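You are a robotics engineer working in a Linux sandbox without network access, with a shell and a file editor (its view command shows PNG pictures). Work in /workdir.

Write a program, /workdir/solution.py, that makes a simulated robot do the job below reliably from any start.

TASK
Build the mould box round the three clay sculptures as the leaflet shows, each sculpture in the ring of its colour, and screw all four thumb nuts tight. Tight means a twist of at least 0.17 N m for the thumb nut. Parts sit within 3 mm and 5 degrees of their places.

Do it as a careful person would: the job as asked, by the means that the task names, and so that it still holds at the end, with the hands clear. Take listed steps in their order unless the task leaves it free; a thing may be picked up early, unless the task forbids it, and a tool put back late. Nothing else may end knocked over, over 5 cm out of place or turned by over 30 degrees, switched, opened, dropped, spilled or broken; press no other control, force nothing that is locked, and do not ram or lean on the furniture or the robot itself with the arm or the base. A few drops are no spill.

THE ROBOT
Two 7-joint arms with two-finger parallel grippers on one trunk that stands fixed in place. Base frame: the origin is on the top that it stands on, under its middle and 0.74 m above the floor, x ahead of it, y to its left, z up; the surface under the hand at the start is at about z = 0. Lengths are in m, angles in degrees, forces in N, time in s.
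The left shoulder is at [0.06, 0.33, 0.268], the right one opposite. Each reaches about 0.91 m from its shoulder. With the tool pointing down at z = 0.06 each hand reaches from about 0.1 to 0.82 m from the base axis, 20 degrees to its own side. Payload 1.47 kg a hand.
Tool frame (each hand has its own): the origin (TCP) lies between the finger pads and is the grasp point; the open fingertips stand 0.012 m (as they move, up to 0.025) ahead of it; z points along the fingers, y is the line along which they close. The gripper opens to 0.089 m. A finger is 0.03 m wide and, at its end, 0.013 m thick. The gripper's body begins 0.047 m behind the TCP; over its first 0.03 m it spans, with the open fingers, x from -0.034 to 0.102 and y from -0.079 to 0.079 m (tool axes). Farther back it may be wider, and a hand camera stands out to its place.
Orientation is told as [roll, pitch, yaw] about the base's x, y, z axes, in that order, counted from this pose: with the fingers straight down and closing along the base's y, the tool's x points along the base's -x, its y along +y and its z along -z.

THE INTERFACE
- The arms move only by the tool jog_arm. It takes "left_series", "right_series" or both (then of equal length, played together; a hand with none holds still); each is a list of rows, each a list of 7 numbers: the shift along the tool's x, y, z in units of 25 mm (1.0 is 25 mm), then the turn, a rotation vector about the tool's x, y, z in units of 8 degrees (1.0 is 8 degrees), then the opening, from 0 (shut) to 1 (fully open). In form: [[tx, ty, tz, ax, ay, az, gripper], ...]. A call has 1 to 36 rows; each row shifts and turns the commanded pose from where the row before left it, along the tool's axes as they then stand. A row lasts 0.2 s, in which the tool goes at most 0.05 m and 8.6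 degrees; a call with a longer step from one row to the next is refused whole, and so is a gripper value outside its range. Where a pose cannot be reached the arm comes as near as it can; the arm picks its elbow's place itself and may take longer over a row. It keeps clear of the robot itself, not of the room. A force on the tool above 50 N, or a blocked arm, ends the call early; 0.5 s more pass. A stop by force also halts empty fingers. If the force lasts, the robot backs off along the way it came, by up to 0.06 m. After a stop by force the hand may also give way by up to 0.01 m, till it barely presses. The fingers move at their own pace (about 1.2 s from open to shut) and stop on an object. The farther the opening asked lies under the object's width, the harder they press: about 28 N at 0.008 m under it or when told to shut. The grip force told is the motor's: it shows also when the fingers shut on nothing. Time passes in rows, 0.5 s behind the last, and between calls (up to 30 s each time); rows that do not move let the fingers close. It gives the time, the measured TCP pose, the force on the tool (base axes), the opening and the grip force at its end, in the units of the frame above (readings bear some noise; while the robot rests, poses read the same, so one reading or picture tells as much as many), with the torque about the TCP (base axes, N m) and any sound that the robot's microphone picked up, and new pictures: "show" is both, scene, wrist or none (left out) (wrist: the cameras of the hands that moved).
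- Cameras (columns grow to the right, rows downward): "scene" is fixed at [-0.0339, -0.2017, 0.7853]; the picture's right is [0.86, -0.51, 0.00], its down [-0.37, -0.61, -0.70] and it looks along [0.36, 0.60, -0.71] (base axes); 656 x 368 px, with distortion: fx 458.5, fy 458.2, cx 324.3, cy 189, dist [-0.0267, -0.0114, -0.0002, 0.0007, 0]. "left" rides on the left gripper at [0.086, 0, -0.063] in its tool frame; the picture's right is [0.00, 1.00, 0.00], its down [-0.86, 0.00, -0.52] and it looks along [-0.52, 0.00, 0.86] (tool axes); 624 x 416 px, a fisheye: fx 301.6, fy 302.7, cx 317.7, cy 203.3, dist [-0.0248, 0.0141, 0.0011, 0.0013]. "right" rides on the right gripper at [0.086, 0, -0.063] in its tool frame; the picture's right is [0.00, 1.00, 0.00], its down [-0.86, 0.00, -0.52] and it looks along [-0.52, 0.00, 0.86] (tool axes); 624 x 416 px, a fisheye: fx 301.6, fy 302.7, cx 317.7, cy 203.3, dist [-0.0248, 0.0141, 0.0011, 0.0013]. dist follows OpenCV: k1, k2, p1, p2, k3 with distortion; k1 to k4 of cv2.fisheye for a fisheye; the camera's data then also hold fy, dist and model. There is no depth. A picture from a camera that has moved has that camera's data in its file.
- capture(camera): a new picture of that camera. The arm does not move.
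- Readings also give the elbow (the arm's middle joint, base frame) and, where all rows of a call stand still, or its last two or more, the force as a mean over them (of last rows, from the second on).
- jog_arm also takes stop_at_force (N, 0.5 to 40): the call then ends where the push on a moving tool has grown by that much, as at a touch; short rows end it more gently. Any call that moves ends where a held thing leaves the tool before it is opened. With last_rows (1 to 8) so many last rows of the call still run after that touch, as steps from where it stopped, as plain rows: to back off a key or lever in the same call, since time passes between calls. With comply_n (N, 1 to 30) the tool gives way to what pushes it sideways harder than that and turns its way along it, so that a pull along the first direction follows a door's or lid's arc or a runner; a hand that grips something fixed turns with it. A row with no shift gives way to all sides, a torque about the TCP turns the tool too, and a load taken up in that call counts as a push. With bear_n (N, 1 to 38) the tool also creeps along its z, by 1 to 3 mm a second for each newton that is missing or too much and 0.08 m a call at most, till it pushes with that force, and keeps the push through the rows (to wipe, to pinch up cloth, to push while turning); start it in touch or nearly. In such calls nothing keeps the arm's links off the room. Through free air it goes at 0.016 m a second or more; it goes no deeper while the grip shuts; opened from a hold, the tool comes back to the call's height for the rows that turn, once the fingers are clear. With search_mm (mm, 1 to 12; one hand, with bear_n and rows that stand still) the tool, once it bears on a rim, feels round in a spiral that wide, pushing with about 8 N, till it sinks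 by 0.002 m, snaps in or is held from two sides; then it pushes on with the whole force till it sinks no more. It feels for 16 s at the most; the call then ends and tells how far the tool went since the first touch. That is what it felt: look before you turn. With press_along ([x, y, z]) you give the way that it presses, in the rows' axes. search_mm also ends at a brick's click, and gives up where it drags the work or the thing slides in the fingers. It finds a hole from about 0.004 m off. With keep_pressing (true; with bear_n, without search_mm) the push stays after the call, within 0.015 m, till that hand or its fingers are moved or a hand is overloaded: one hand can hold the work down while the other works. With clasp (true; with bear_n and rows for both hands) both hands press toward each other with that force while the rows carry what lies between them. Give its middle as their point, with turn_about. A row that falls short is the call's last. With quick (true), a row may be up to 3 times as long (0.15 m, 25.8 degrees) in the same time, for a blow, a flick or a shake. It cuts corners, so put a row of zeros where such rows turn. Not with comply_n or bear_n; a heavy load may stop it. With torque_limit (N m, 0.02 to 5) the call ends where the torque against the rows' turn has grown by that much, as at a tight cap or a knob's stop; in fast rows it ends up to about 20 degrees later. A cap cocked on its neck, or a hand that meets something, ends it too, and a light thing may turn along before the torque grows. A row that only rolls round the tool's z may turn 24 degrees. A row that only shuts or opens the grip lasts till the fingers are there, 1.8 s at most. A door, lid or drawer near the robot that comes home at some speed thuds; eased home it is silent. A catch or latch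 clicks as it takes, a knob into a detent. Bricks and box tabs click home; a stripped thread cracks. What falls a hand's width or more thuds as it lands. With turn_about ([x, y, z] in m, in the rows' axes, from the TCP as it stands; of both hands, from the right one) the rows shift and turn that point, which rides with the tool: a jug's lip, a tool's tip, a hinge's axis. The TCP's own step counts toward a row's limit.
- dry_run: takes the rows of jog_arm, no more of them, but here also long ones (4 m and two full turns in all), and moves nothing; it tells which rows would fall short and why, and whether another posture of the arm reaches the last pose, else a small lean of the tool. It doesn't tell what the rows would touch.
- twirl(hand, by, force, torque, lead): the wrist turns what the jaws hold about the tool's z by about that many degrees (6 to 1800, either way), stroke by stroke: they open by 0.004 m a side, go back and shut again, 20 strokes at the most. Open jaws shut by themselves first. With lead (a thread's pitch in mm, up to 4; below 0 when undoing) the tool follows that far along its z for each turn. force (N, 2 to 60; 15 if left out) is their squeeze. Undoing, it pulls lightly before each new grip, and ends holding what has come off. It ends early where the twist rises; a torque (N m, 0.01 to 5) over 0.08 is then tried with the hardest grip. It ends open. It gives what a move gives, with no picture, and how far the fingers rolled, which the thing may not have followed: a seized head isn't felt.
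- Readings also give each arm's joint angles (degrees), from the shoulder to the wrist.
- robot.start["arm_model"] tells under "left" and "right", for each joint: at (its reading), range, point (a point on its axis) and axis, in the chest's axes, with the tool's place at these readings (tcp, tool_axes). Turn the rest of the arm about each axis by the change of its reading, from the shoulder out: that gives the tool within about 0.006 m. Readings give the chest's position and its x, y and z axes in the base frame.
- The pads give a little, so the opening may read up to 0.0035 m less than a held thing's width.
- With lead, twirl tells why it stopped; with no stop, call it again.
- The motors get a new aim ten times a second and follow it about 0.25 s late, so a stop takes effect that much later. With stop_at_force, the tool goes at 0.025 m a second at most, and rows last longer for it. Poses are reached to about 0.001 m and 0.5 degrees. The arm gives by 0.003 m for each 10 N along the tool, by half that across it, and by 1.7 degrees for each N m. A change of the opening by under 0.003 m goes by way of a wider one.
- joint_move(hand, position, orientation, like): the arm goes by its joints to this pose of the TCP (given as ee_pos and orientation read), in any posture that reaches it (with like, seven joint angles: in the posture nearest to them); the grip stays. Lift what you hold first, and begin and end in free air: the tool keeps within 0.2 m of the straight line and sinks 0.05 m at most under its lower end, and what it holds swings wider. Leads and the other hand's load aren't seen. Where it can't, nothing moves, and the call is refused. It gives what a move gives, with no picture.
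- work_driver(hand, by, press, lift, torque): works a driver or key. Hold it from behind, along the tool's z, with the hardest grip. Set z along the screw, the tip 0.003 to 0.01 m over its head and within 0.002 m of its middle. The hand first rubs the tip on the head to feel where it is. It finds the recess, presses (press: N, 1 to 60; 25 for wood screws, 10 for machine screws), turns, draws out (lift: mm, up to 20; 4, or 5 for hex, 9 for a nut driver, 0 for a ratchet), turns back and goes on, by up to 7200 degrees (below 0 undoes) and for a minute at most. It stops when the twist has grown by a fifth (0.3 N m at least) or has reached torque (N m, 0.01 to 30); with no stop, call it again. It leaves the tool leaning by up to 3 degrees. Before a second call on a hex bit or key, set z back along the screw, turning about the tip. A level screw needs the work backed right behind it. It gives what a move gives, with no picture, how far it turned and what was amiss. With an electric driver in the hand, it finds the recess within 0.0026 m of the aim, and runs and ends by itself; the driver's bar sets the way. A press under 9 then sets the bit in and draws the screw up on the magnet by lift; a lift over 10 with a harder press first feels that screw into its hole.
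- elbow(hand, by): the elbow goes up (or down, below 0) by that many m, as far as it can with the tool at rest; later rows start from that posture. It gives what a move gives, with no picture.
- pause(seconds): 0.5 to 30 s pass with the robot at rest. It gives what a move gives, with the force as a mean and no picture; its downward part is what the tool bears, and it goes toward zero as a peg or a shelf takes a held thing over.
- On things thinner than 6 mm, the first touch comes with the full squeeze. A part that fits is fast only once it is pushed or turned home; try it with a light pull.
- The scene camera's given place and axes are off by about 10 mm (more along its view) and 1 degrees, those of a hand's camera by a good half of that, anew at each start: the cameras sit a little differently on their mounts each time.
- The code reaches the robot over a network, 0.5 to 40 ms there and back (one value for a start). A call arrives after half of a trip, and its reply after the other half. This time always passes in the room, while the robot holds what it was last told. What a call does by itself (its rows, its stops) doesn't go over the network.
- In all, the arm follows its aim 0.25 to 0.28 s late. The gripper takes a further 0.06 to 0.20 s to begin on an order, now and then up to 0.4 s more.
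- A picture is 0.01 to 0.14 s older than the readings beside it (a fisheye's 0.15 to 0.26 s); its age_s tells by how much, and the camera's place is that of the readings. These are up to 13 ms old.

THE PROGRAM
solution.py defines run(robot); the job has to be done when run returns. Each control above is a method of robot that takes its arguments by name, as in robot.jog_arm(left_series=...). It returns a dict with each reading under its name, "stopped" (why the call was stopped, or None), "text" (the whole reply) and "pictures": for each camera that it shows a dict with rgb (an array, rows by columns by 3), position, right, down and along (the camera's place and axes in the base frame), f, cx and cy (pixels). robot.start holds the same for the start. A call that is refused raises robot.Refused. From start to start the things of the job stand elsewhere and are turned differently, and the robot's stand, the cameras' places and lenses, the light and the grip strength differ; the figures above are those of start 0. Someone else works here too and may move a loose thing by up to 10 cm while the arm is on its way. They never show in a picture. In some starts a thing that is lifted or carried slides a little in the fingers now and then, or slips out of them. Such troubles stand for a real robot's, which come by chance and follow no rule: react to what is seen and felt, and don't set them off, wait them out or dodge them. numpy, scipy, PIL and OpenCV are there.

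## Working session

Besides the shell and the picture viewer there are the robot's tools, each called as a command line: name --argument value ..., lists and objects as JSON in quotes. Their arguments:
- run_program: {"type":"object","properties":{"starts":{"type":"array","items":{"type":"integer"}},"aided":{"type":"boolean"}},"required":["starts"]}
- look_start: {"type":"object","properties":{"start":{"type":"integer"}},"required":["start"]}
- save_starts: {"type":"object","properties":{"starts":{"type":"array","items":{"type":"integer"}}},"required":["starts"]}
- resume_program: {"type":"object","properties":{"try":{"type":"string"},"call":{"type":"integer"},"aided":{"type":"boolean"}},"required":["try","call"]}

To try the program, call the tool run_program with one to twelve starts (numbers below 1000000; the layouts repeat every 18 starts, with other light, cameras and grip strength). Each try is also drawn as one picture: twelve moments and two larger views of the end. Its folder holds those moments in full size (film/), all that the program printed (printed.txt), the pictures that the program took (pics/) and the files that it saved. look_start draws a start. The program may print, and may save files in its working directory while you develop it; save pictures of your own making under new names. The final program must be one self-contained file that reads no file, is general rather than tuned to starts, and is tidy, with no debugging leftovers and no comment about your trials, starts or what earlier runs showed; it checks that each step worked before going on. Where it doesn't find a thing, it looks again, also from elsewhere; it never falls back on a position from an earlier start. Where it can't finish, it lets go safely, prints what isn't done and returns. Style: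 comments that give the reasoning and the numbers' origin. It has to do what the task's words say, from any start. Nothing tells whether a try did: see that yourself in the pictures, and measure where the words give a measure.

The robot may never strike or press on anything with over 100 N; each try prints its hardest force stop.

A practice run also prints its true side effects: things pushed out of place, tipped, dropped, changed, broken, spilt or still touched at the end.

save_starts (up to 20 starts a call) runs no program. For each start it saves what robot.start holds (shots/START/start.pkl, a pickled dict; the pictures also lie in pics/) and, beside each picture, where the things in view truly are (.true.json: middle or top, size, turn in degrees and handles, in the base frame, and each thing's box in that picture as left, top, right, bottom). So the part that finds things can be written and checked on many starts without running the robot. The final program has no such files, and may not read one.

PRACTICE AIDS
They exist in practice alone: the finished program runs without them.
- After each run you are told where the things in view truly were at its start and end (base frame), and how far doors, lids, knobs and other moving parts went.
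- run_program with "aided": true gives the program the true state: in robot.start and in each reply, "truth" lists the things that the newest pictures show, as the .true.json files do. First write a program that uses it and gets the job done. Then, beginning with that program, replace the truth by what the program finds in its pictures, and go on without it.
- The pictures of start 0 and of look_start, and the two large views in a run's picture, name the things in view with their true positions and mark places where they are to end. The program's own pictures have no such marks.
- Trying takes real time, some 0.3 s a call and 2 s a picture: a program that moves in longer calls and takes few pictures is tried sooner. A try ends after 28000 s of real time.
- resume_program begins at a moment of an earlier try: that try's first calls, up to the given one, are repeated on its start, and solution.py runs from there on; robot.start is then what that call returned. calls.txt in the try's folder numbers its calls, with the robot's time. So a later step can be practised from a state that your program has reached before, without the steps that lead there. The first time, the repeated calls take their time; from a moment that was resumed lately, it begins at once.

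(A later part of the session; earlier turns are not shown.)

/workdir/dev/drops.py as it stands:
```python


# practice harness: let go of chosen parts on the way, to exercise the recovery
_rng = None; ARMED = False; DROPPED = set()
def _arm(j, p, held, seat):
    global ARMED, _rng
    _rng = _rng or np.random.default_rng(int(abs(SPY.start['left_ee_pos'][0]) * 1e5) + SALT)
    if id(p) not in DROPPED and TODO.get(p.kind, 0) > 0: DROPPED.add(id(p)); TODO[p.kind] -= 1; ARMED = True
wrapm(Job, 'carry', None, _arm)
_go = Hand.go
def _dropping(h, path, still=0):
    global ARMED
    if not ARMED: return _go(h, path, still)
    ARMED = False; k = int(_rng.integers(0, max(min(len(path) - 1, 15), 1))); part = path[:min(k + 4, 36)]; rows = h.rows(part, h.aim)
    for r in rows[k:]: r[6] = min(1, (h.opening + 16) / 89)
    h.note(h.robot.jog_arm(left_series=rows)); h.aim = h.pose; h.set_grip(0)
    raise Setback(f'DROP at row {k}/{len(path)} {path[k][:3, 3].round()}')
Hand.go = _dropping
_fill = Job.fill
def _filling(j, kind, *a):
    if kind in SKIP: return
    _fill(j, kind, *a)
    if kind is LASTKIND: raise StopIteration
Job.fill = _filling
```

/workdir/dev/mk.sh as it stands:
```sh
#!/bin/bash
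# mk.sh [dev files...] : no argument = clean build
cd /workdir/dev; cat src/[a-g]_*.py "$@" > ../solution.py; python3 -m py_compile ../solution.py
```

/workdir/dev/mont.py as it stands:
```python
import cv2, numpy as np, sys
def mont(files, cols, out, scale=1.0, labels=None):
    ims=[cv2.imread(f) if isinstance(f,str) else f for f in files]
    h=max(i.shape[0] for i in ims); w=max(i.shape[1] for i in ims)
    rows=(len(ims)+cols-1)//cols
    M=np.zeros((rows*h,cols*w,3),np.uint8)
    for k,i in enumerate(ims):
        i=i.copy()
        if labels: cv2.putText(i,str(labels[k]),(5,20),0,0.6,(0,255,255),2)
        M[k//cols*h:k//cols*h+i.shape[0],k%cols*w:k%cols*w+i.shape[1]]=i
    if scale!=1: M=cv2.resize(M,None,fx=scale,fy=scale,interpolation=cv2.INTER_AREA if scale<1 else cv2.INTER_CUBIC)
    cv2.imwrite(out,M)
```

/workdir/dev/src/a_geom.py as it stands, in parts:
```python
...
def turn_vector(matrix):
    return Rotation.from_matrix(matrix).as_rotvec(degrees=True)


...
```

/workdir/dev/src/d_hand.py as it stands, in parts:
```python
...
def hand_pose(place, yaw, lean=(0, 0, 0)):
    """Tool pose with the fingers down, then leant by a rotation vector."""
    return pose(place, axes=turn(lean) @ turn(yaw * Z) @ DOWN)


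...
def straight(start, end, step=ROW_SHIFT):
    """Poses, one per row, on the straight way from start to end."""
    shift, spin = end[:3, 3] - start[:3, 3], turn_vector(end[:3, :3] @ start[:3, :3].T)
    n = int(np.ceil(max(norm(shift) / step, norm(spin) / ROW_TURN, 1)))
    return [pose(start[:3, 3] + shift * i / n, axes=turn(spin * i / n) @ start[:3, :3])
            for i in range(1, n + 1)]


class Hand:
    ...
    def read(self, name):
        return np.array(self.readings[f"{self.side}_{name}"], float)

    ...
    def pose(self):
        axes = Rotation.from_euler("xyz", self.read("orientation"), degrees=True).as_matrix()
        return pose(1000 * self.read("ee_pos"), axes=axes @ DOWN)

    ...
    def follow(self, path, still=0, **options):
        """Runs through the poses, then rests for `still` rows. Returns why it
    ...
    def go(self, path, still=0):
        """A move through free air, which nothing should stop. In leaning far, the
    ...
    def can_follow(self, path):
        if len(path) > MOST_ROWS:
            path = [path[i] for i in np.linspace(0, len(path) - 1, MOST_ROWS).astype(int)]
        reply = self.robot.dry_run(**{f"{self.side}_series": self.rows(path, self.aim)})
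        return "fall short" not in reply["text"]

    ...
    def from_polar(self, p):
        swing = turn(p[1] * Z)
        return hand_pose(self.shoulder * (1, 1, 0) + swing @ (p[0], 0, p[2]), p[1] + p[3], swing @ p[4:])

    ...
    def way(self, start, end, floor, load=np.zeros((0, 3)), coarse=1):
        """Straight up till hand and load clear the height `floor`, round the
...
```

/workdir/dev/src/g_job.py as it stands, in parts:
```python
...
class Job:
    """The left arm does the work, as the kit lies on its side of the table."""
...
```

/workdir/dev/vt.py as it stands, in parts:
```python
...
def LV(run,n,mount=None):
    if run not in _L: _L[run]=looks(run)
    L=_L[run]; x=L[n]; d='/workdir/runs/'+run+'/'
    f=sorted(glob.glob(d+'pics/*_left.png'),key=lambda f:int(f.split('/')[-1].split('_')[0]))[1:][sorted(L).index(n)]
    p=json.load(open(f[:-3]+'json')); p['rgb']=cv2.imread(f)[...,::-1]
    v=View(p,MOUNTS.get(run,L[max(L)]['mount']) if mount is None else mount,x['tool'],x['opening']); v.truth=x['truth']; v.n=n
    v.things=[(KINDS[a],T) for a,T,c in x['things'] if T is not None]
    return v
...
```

```bash
cd /workdir/dev; cat ln.sh; ./ln.sh 022_start5 84 93; echo; ./ln.sh 022_start5 171 177; echo; ./ln.sh 022_start5 240 265; echo;  ./ln.sh 022_start5 606 628; echo; ./ln.sh 022_start5 731 737
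```

```text
#!/bin/bash
sed -n "$2,$3p" /workdir/runs/$1/log.txt | sed -E "s/\['//; s/'\]//; s/', '/ /g; s/ +/ /g; s/\[ /[/g; s/ jog_a//" | cut -c1-${W:-190}
INSERTED short wall True [0.2 -0.4 0. ]
 #53 274s L1 p[272. 511.1 96.5] o[-0.2 0.2 165.2] F[-0.1 -0.2 0.3] T0.0 w20.8 
 #54 276s L3 p[272.6 511.6 153.6] o[-0.4 0.3 165.2] F[0.5 -0.1 0.5] T-0.04 w20.8 
 #56 277s L4 p[272.6 511.7 153.2] o[-0.2 0.2 165.2] F[0.1 -0.1 0.1] T0.02 w20.8 
 #57 capture
 #59 278s L5 p[290.1 579.9 152.4] o[-0.3 0.2 165.2] F[-0. 0.6 0.3] T0.02 w20.8 
 #60 capture
refit True 0.88/1422 base [251.9 436.6 57. ] yaw -104.5 tilt 0.0 | err [-0.1 -0.4 -0. ] yaw -105.0 tilt 0
confirm False 0.86/140 off [-1. -2.6 -0.6] short wall [271.5 512.1 54. ] yaw 165.5 tilt 0.0 | err [-0.5 0.1 -0. ] yaw 165.0 tilt 0
SETBACK the short wall is not seen to sit as it should

 #111 362s L1 p[287.9 579.5 154. ] o[-0.2 -1.2 165.7] F[-0. -0.1 0. ] T0.0 w0.0 
 #112 365s L11 p[126.9 701.9 82.7] o[-0.2 -0.1 -119.5] F[-0.3 -0.4 0.5] T0.0 w0.0 
 #113 367s L9 stop_a=2 p[128.3 701.3 58.2] o[-0.3 -0.1 -119.7] F[-0.6 0.8 -0.2] T0.0 w0.0 
 miss [-1. -0.6 0.5] [0.1 0.3 0.3]
 #114 368s L1 p[128.3 701.4 58.3] o[-0.3 -0.1 -119.7] F[-0.2 0. 0.1] T0.02 w0.0 
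 #115 369s L4 p[128.3 701.2 155.7] o[-0.3 0. -119.7] F[0.3 0. -0.3] T0.01 w0.0 
 #117 371s L9 p[287.4 654. 277.4] o[-0.1 -0.1 -124.8] F[0.2 -0.3 0.1] T0.01 w89.0 

 #158 capture
 #160 444s L4 p[112.9 -160.4 226.6] o[1. 82.5 61.1] F[0.6 -0.3 -0.7] T0.0 w79.7 
 #161 445s elbow hand=left by=0.3 p[112.6 -160.4 226.6] o[0.8 82.5 60.8] F[0.7 -0.2 0.3] T-0.02 w79.7 {'left hand out of reach, approached as far as the arm can': 'row 1'}
 #162 capture
held 0.99/174 1.00/175 1.00/175 1.00/175 1.00/175 moved [0.4 0. 0.6] [0. 0. -0.1] short wall [104. -175. 193.7] yaw -64.0 tilt 89.8 | err [0. -1. 0.7] yaw 76.0 tilt 90
 #163 452s L16 stop_a=7.0 p[112.1 -160. 87.2] o[0.8 82.5 60.8] F[0.2 0.7 -0.1] T0.01 w79.7 
 miss [1.6 -0.7 -3.2] [0.2 0.1 0. ]
 #164 453s L3 stop_a=7.0 p[110. -159.3 87.6] o[0.9 82.5 60.9] F[0. -0.3 -0.3] T0.02 w79.7 
 miss [-0.5 -0. 0.2] [0.2 0.1 0. ]
 #165 454s L3 stop_a=7.0 p[111.8 -159.3 84.8] o[0.8 82.4 60.9] F[-0.1 -0.8 -0.5] T0.0 w79.7 
 miss [1.3 -0. 0.4] [0.3 0. 0.1]
 #166 455s L3 stop_a=7.0 p[110.3 -159.3 81.6] o[0.7 82.5 60.8] F[0.8 1. 0. ] T0.03 w79.7 
 miss [-0.2 -0. 0.2] [0.2 0.1 0.1]
 #167 457s L8 stop_a=4 p[112.3 -161.1 78.7] o[-0.4 82.7 59.7] F[0. 1. 2.4] T-0.04 w79.7 {'the left wrist leant on something, up to 27 N': ''}
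 miss [1.8 -1.8 5.3] [-0.1 0. 0.1]
INSERTED short wall True [1.8 -1.9 0.3]
 #168 458s L1 p[112.8 -161.6 78.4] o[-0.8 82.8 59.5] F[-0.4 0.2 0.6] T-0.02 w88.9 {'the left wrist leant on something, up to 31 N': ' hardest press of base, trunk or arm so far': '31 N'}
 #169 460s L4 p[110.2 -160. 178.7] o[3.4 82.5 63.5] F[-0.3 -0.2 0.4] T-0.01 w88.9 {'the left wrist leant on something, up to 30 N': ' hardest press of base, trunk or arm so far': '31 N'}
 #171 460s L1 p[110.6 -160.2 178.3] o[3.2 82.6 63.3] F[-0. -0.2 0.2] T-0.01 w88.9 {'hardest press of base, trunk or arm so far': '31 N'}
 #172 461s elbow hand=left by=0.3 p[110.6 -160.1 178.2] o[3.3 82.5 63.3] F[0.7 0.1 -0.1] T-0.02 w88.9 {'left hand out of reach, approached as far as the arm can': 'row 1 hardest press of bas
 #173 capture
 #175 462s L2 p[50.1 -125. 178.7] o[3.2 82.5 63.4] F[0.4 0.8 -0.3] T0.01 w88.9 {'hardest press of base, trunk or arm so far': '31 N'}
 #176 463s elbow hand=left by=0.3 p[50.3 -125.3 178.7] o[3.2 82.5 63.3] F[0.1 0.9 -0.2] T0.0 w88.9 {'left hand out of reach, approached as far as the arm can': 'row 1 hardest press of base, 
 #177 capture
confirm False 0.87/220 off [1. -3.9 0.8] short wall [102. -174. 45.5] yaw -30.0 tilt 90.0 | err [-2. 2. 0.5] yaw -119.0 tilt 90
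SETBACK the short wall is not seen to sit as it should

 #423 789s L3 p[76.8 -91.9 282.1] o[-0.5 82.4 29.7] F[-0.1 0.3 0.7] T0.0 w79.7 {'hardest press of base, trunk or arm so far': '31 N'}
 #424 790s elbow hand=left by=0.3 p[77.1 -91.9 282.3] o[-0.5 82.3 29.7] F[-0.4 -0.6 -1.3] T-0.04 w79.7 {'left hand out of reach, approached as far as the arm can': 'row 1 hardest press of ba
 #425 capture
 #427 791s L4 p[111.5 -152.8 282. ] o[-0.7 82.3 29.4] F[0.6 0.5 -0.8] T-0.02 w79.7 {'hardest press of base, trunk or arm so far': '31 N'}
 #428 792s elbow hand=left by=0.3 p[111.7 -152.5 282.1] o[-0.5 82.3 29.8] F[-0.4 0. -0.9] T0.03 w79.7 {'left hand out of reach, approached as far as the arm can': 'row 1 hardest press of bas
 #429 capture
held 0.74/183 0.99/183 0.99/183 0.99/183 0.99/183 moved [0.1 0.5 1.5] [-0.6 0.3 -0.1] long wall [98.5 -159.8 223.1] yaw 9.1 tilt 89.8 | err [-1.5 -0.8 0.1] yaw -137.0 tilt 90
 #430 799s L16 stop_a=7.0 p[113. -152.8 143.2] o[-3.2 81.7 27.6] F[1. 0.2 -0.2] T-0.01 w79.7 {'hardest press of base, trunk or arm so far': '31 N'}
 miss [4.2 -1.1 0.6] [-0.1 -0.3 0.2]
 #431 800s L3 stop_a=7.0 p[108.6 -151.7 139.7] o[-3.2 81.8 27.6] F[0.5 -0.8 -0.4] T-0.01 w79.7 {'hardest press of base, trunk or arm so far': '31 N'}
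 miss [-0.2 0. 0.1] [-0.2 -0.2 0.2]
 #432 803s L13 stop_a=4 p[108.8 -152.8 130.6] o[-2.4 81.7 28.3] F[1. 0.5 0.3] T-0.03 w79.7 STOP row 10 : force {'hardest press of base, trunk or arm so far': '31 N'}
INSERTED long wall True [0.3 -1.1 -0. ]
 #433 804s L1 p[108.1 -151.8 130.6] o[-2.4 81.7 28.3] F[0. 0.3 -0.1] T-0.01 w88.9 {'hardest press of base, trunk or arm so far': '31 N'}
 #434 805s L4 p[108.6 -152.8 206.2] o[-2.3 81.6 28.5] F[-0.8 0.3 0.1] T-0.04 w88.9 {'hardest press of base, trunk or arm so far': '31 N'}
 #436 806s L1 p[109. -152.9 205.8] o[-2.5 81.7 28.2] F[0.2 -0.1 0.1] T0.03 w88.9 {'hardest press of base, trunk or arm so far': '31 N'}
 #437 807s elbow hand=left by=0.3 p[109. -153. 205.9] o[-2.5 81.7 28.2] F[-0.7 -0.6 -0.3] T0.0 w88.9 {'left hand out of reach, approached as far as the arm can': 'row 1 hardest press of base
 #438 capture
 #440 808s L2 p[73.4 -91.6 205.1] o[-2.9 81.7 28.1] F[-0.1 0.9 -0.8] T-0.03 w88.9 {'hardest press of base, trunk or arm so far': '31 N'}
 #441 808s elbow hand=left by=0.3 p[73.6 -92. 205.1] o[-2.4 81.7 28.3] F[-0.2 0.4 -0.6] T-0.03 w88.9 {'left hand out of reach, approached as far as the arm can': 'row 1 hardest press of base
 #442 capture
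confirm False 0.00/288 off [0. 0. 0.] long wall [96. -159. 71.5] yaw -60.0 tilt 90.0 | err [-78. -46. 51.5] yaw -150.0 tilt 90
SETBACK the long wall is not seen to sit as it should

 #500 906s L1 p[370.5 631.7 157.7] o[0.1 0. 10.8] F[-0. 0.1 -0.1] T-0.03 w0.1 {'hardest press of base, trunk or arm so far': '31 N'}
 #501 910s L16 p[356.7 623.4 44.2] o[0.2 0.1 -90.1] F[0.1 0.3 0. ] T0.02 w0.1 {'hardest press of base, trunk or arm so far': '31 N'}
 #502 911s L9 stop_a=2 p[357. 623. 29.4] o[0.1 0.1 -90. ] F[0.4 0.1 0.9] T0.01 w0.1 STOP row 7 : force {'hardest press of base, trunk or arm so far': '31 N'}
 #503 913s L9 bear_n=2.5 stop_a=7.0 p[346.6 641. 29.4] o[0.1 0.1 -89.9] F[-1.4 0.9 0.6] T0.02 w0.1 STOP row 6 : force {'hardest press of base, trunk or arm so far': '31 N'}
 #504 914s L1 p[347. 640.6 29.4] o[0.1 0.1 -90. ] F[-0. 0. -0.] T-0.02 w0.1 {'hardest press of base, trunk or arm so far': '31 N'}
 #505 915s L5 p[345.7 639.2 153.6] o[0.2 0.2 -90. ] F[0.3 -0.7 0.3] T0.01 w0.1 {'hardest press of base, trunk or arm so far': '31 N'}
 #507 918s L9 p[287.5 654. 276.6] o[0.2 0. -125. ] F[-0.3 -0.3 0.2] T0.01 w88.7 {'hardest press of base, trunk or arm so far': '31 N'}
```

```bash
cd /workdir/dev; ls ../runs/022_start5/film; grep -n capture ../runs/022_start5/log.txt | awk -F: '$1>600 && $1<680' | tr -d ' ' | tr '\n' ' '
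```

```text
00_0s.png
01_53s.png
02_94s.png
03_160s.png
04_227s.png
05_374s.png
06_518s.png
07_755s.png
08_886s.png
09_1094s.png
10_1290s.png
11_1547s.png
608:#425capture 611:#429capture 623:#438capture 626:#442capture 636:#451capture 638:#454capture 640:#457capture 656:#461capture 658:#464capture 660:#467capture 662:#470capture 
```

```bash
cd /workdir/dev; python3 - <<'E'
from vt import *
ims=[np.ascontiguousarray(LV('022_start5',n).rgb[::-1,::-1,::-1].astype(np.uint8)) for n in (457,461,442)]
ims.append(cv2.resize(cv2.imread('../runs/022_start5/film/11_1547s.png'),(624,416)))
mont(ims,2,'../v/a.png')
E
grep -n "leant" ../runs/022_start5/log.txt | wc -l; grep -rn "leant" ../runs/0{19,20,21}*/log.txt | wc -l
```

```text
3
0grep: ../runs/019*/log.txt: No such file or directory
grep: ../runs/020*/log.txt: No such file or directory
```

View /workdir/v/a.png

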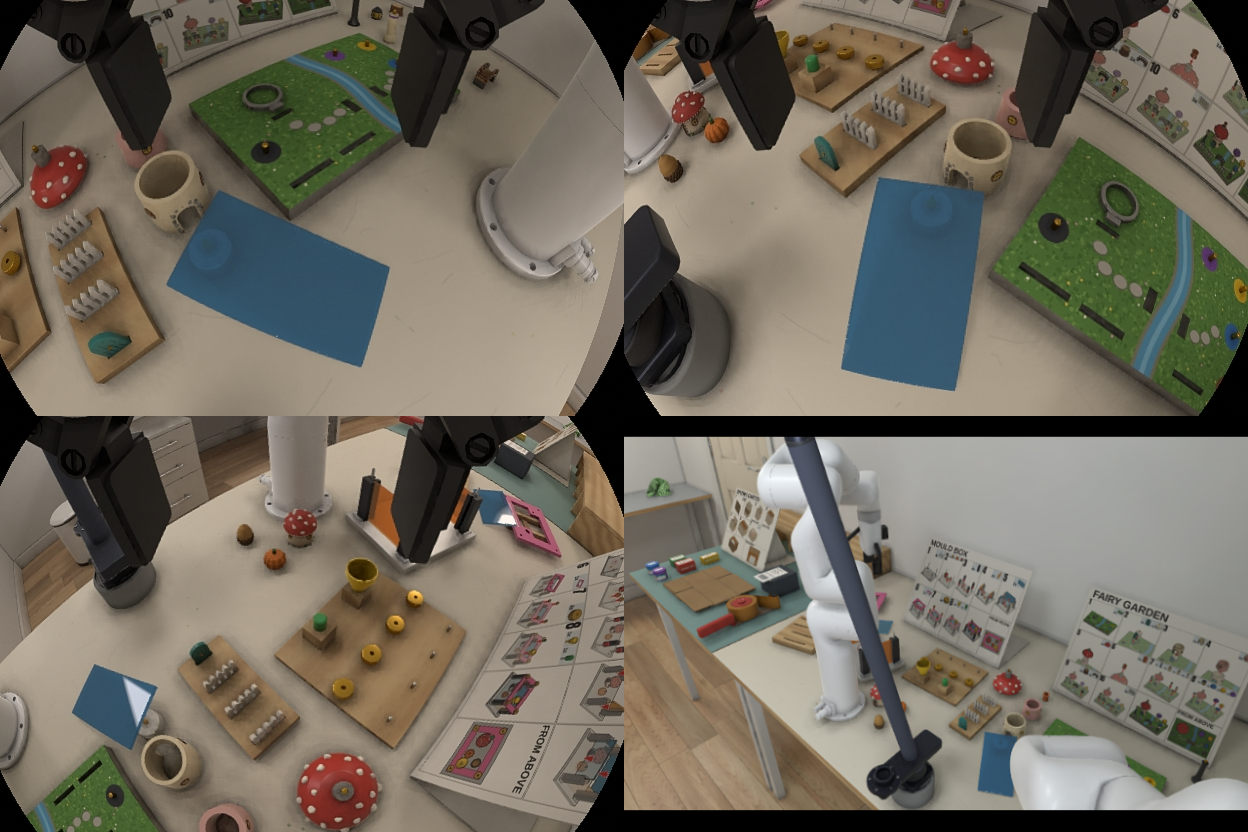

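```bash
cd /workdir/dev; grep -E "^confirm False 0\.[4-9]" ../runs/02[12]*/log.txt | cut -d: -f2 | cut -c1-70; cat > x2.py <<'E'


def run(robot):
    j = Job(robot); idle, hand = j.idle, j.hand
    idle.follow(idle.way(idle.aim, idle.from_polar(np.array([330, -45, 350, -90, 0, 0, 0])), 200))
    hand.go(hand.way(hand.aim, hand_pose((300, 220, 330), 90), 200))
    def st(tag): print(tag, idle.pose[:3, 3].round(), idle.read("joint angles"), (idle.read("elbow") * 1000).round())
    st('parked')
    for at, heading in (((300, 60, 300), 0), ((330, 60, 300), -30)):
        R = lambda yaw, back=0: pose(at, heading) @ hand_pose((0, -back, 0), yaw, 90 * X)
        try:
            idle.go(idle.way(idle.aim, R(180, 80), 180)); st('staged')
            idle.go(straight(idle.aim, R(180)), still=3); st('there'); print('miss', (idle.pose[:3, 3] - at).round(1), turn_vector(idle.pose[:3, :3] @ R(180)[:3, :3].T).round(1))
            for sign in (1, -1):
                print(sign, [a for a in range(60, 271, 15) if idle.can_follow([idle.aim @ pose(yaw=sign * b) for b in range(15, a + 1, 15)])])
            idle.go(straight(idle.aim, R(90)), still=3); st('camera down'); print('miss', (idle.pose[:3, 3] - at).round(1), turn_vector(idle.pose[:3, :3] @ R(90)[:3, :3].T).round(1))
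            robot.capture(camera='scene')
            idle.go(straight(idle.aim, R(90, 80)))
            idle.go(idle.way(idle.aim, idle.from_polar(np.array([330, -45, 350, -90, 0, 0, 0])), 180)); st('parked')
        except Setback as e: print(e); st('x')
E
./mk.sh x2.py
```

```text
confirm False 0.86/140 off [-1.  -2.6 -0.6] short wall [271.5 512.1  5
confirm False 0.59/476 off [-0.5 -2.7 -0.7] short wall [271.4 512.1  5
confirm False 0.87/220 off [ 1.  -3.9  0.8] short wall [ 102.  -174.  
confirm False 0.65/182 off [-0.9 -2.4 -0.8] short wall [232.3 361.2  5
```

run_program --starts '[0]' --aided true

```text
start 0: the program ran to its end; ended at 72 s after 115 calls; force stops 0; side effects: none; picture: runs/023_start0/film.png
truly, at the start (base frame, m): mould box base middle [0.265, 0.44, 0.057], turned -92.0 degrees; clay cottage middle [0.208, 0.282, 0.028], turned -103.0 degrees; clay pumpkin middle [0.102, 0.194, 0.017], turned -81.0 degrees; clay acorn middle [0.168, 0.142, 0.019], turned -71.0 degrees; corner post middle [0.447, 0.272, 0.048], turned -99.0 degrees; corner post middle [0.439, 0.221, 0.048], turned -99.0 degrees; corner post middle [0.431, 0.169, 0.048], turned -99.0 degrees; corner post middle [0.422, 0.118, 0.048], turned -99.0 degrees; short wall middle [0.113, 0.708, 0.045], turned -119.0 degrees; short wall middle [0.15, 0.688, 0.045], turned -119.0 degrees; long wall middle [0.187, 0.668, 0.045], turned -119.0 degrees; long wall middle [0.223, 0.648, 0.045], turned -119.0 degrees; clamp frame middle [0.428, 0.682, 0.018], turned -106.0 degrees; pouring funnel middle [0.312, 0.25, 0.039], turned -99.0 degrees; depth pin middle [0.299, 0.171, 0.031], turned -99.0 degrees; thumb nut middle [0.386, 0.288, 0.015], turned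 -99.0 degrees
truly, at the end (base frame, m): mould box base middle [0.265, 0.44, 0.057], turned -92.0 degrees; clay cottage middle [0.208, 0.282, 0.028], turned -103.0 degrees; clay pumpkin middle [0.102, 0.194, 0.017], turned -81.0 degrees; clay acorn middle [0.168, 0.142, 0.019], turned -71.0 degrees; corner post middle [0.447, 0.272, 0.048], turned -99.0 degrees; corner post middle [0.439, 0.221, 0.048], turned -99.0 degrees; corner post middle [0.431, 0.169, 0.048], turned -99.0 degrees; corner post middle [0.422, 0.118, 0.048], turned -99.0 degrees; short wall middle [0.113, 0.708, 0.045], turned -119.0 degrees; short wall middle [0.15, 0.688, 0.045], turned -119.0 degrees; long wall middle [0.187, 0.668, 0.045], turned -119.0 degrees; long wall middle [0.223, 0.648, 0.045], turned -119.0 degrees; clamp frame middle [0.428, 0.682, 0.018], turned -106.0 degrees; pouring funnel middle [0.312, 0.25, 0.039], turned -99.0 degrees; depth pin middle [0.299, 0.171, 0.031], turned -99.0 degrees; thumb nut middle [0.386, 0.288, 0.015], turned -99.0 degrees
parked [ 294. -564.  349.] [ -8.6 -33.  -26.2 123.5 -13.9  86.7 -75.2] [ -61. -333.  540.]
staged [299. -20. 301.] [ 36.7 -30.4 -16.5 164.7 101.   68.5 -49.2] [ -14. -402.  546.]
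there [301.  62. 300.] [ 44.4 -19.   -7.3 156.1 118.2  63.9 -54.8] [  30. -366.  563.]
miss [0.6 2.2 0.3] [-0.2 -0.1 -0.1]
1 [60, 75, 90, 105, 120, 135, 150, 165, 180, 195, 210, 225, 240, 255, 270]
-1 [60, 75, 90, 105, 120, 135]
camera down [301.  59. 300.] [ 48.8 -19.7 -11.8 156.3 117.4  62.4  34.8] [  36. -373.  563.]
miss [ 0.9 -0.6  0.5] [-0.4 -0.2 -0.2]
parked [ 290. -561.  351.] [-22.9 -30.9 -16.2 124.   -8.1  85.8 -81.5] [ -45. -304.  544.]
staged [292.  -8. 301.] [ 45.5 -46.7   6.9 171.7 163.9  37.3 -71.9] [ -70. -452.  508.]
there [329.  60. 302.] [ 43.4 -25.2   9.7 158.4 169.   44.7 -78. ] [  -3. -378.  556.]
miss [-0.6 -0.5  1.7] [-0. -0. -0.]
1 [60, 75, 90, 105, 120, 135, 150, 165, 180, 195, 210, 225, 240, 255, 270]
-1 [60, 75, 90, 105, 120, 135, 150, 165, 180, 195]
camera down [331.  60. 300.] [ 61.5 -24.4  -9.3 157.8 169.9  43.5   3.4] [  33. -398.  557.]
miss [0.9 0.5 0.1] [-0.1 -0.   0.1]
out of reach
x [ 349. -506.  342.] [  78.4  -54.4  -54.3  112.5  127.2  -94.6 -175.3] [  58. -553.  460.]
```

```bash
cd /workdir/dev; ls; wc -l src/*; cat mk.sh; cat cfg.sh; cat rs.sh; cat ev2.sh; cat ed.py
```

```text
ba1.py
ba2.py
ba3.py
ba4.py
cal1.pkl
cal2.pkl
cfg.sh
col.py
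devlib.py
drops.py
e1.py
e1b.py
e2.py
e3.py
e4.py
e5.py
e6.py
e7.py
ed.py
ev.sh
ev2.sh
geo.py
lib0.py
ln.sh
meas.py
mk.sh
mont.py
mounts.pkl
pf.py
pf2.py
pf3.py
pf4.py
pf5.py
recal.py
res.py
rs.sh
spy.py
src
src_015
src_020
t1.py
t10.py
t11.py
t12.py
t13.py
t14.py
t15.py
t16.py
t17.py
t18.py
t2.py
t3.py
t4.py
t5.py
t6.py
t7.py
t8.py
t9.py
vt.py
w.py
w2.py
w3.py
x1.py
x2.py
  146 src/a_geom.py
  317 src/b_kit.py
  425 src/c_view.py
  271 src/d_hand.py
  134 src/e_plan.py
  205 src/f_scene.py
  500 src/g_job.py
 1998 total
#!/bin/bash
# mk.sh [dev files...] : no argument = clean build
cd /workdir/dev; cat src/[a-g]_*.py "$@" > ../solution.py; python3 -m py_compile ../solution.py
#!/bin/bash
# cfg.sh "TODO" "SKIP" LAST SALT [extra]
cd /workdir/dev; echo "TODO={$1}; SKIP=[$2]; LASTKIND=$3; SALT=${4:-0}; $5" > /tmp/cfg.py; ./mk.sh spy.py drops.py /tmp/cfg.py
#!/bin/bash
# rs.sh run call "TODO" "SKIP" LAST SALT
cd /workdir/dev; python3 res.py $1 $2; echo "TODO={$3}; SKIP=[$4]; LASTKIND=$5; SALT=${6:-0}" > /tmp/cfg.py; ./mk.sh spy.py drops.py /tmp/cfg.py /tmp/state.py
#!/bin/bash
# terse recovery events
grep -nE "^(SETBACK|confirm True|DONE|HUNT|PLAN|INSERTED .* False|find|refit False)" /workdir/runs/$1/log.txt | awk -F: -v a=${2:-23} -v b=${3:-99999} '$1>=a && $1<=b' | sed -E "s/(HUNT \w+) \[[^]]*\]/\1/; s/\['//; s/'\]//; s/', '/ /g; s/ +/ /g; s/\[ /[/g; s/([0-9])\.([] ])/\1\2/g; s/; the commanded.*//; s/stopped in //; s/\(left hand\)//; s/ -?0\]/]/g; s/ cpu.*//; s/(confirm True [^ ]+ off [^]]*\]).*/\1/; s/is not seen to sit as it should/unseen/; s/SETBACK/!!/; s/ yaw [-0-9.]+ tilt/ t/g" | cut -c1-${W:-120}
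def sub(f,a,b,n=1):
    f=f if '.' in f else __import__('glob').glob(f'/workdir/dev/src/{f}_*.py')[0]
    s=open(f).read(); assert s.count(a)>=1,(f,a); assert n==0 or s.count(a)==1,('many',f,a); open(f,'w').write(s.replace(a,b))
def between(f,a,b,new):
    f=f if '.' in f else __import__('glob').glob(f'/workdir/dev/src/{f}_*.py')[0]
    s=open(f).read(); i=s.index(a); j=s.index(b,i) if b else len(s); open(f,'w').write(s[:i]+new+s[j:])
```

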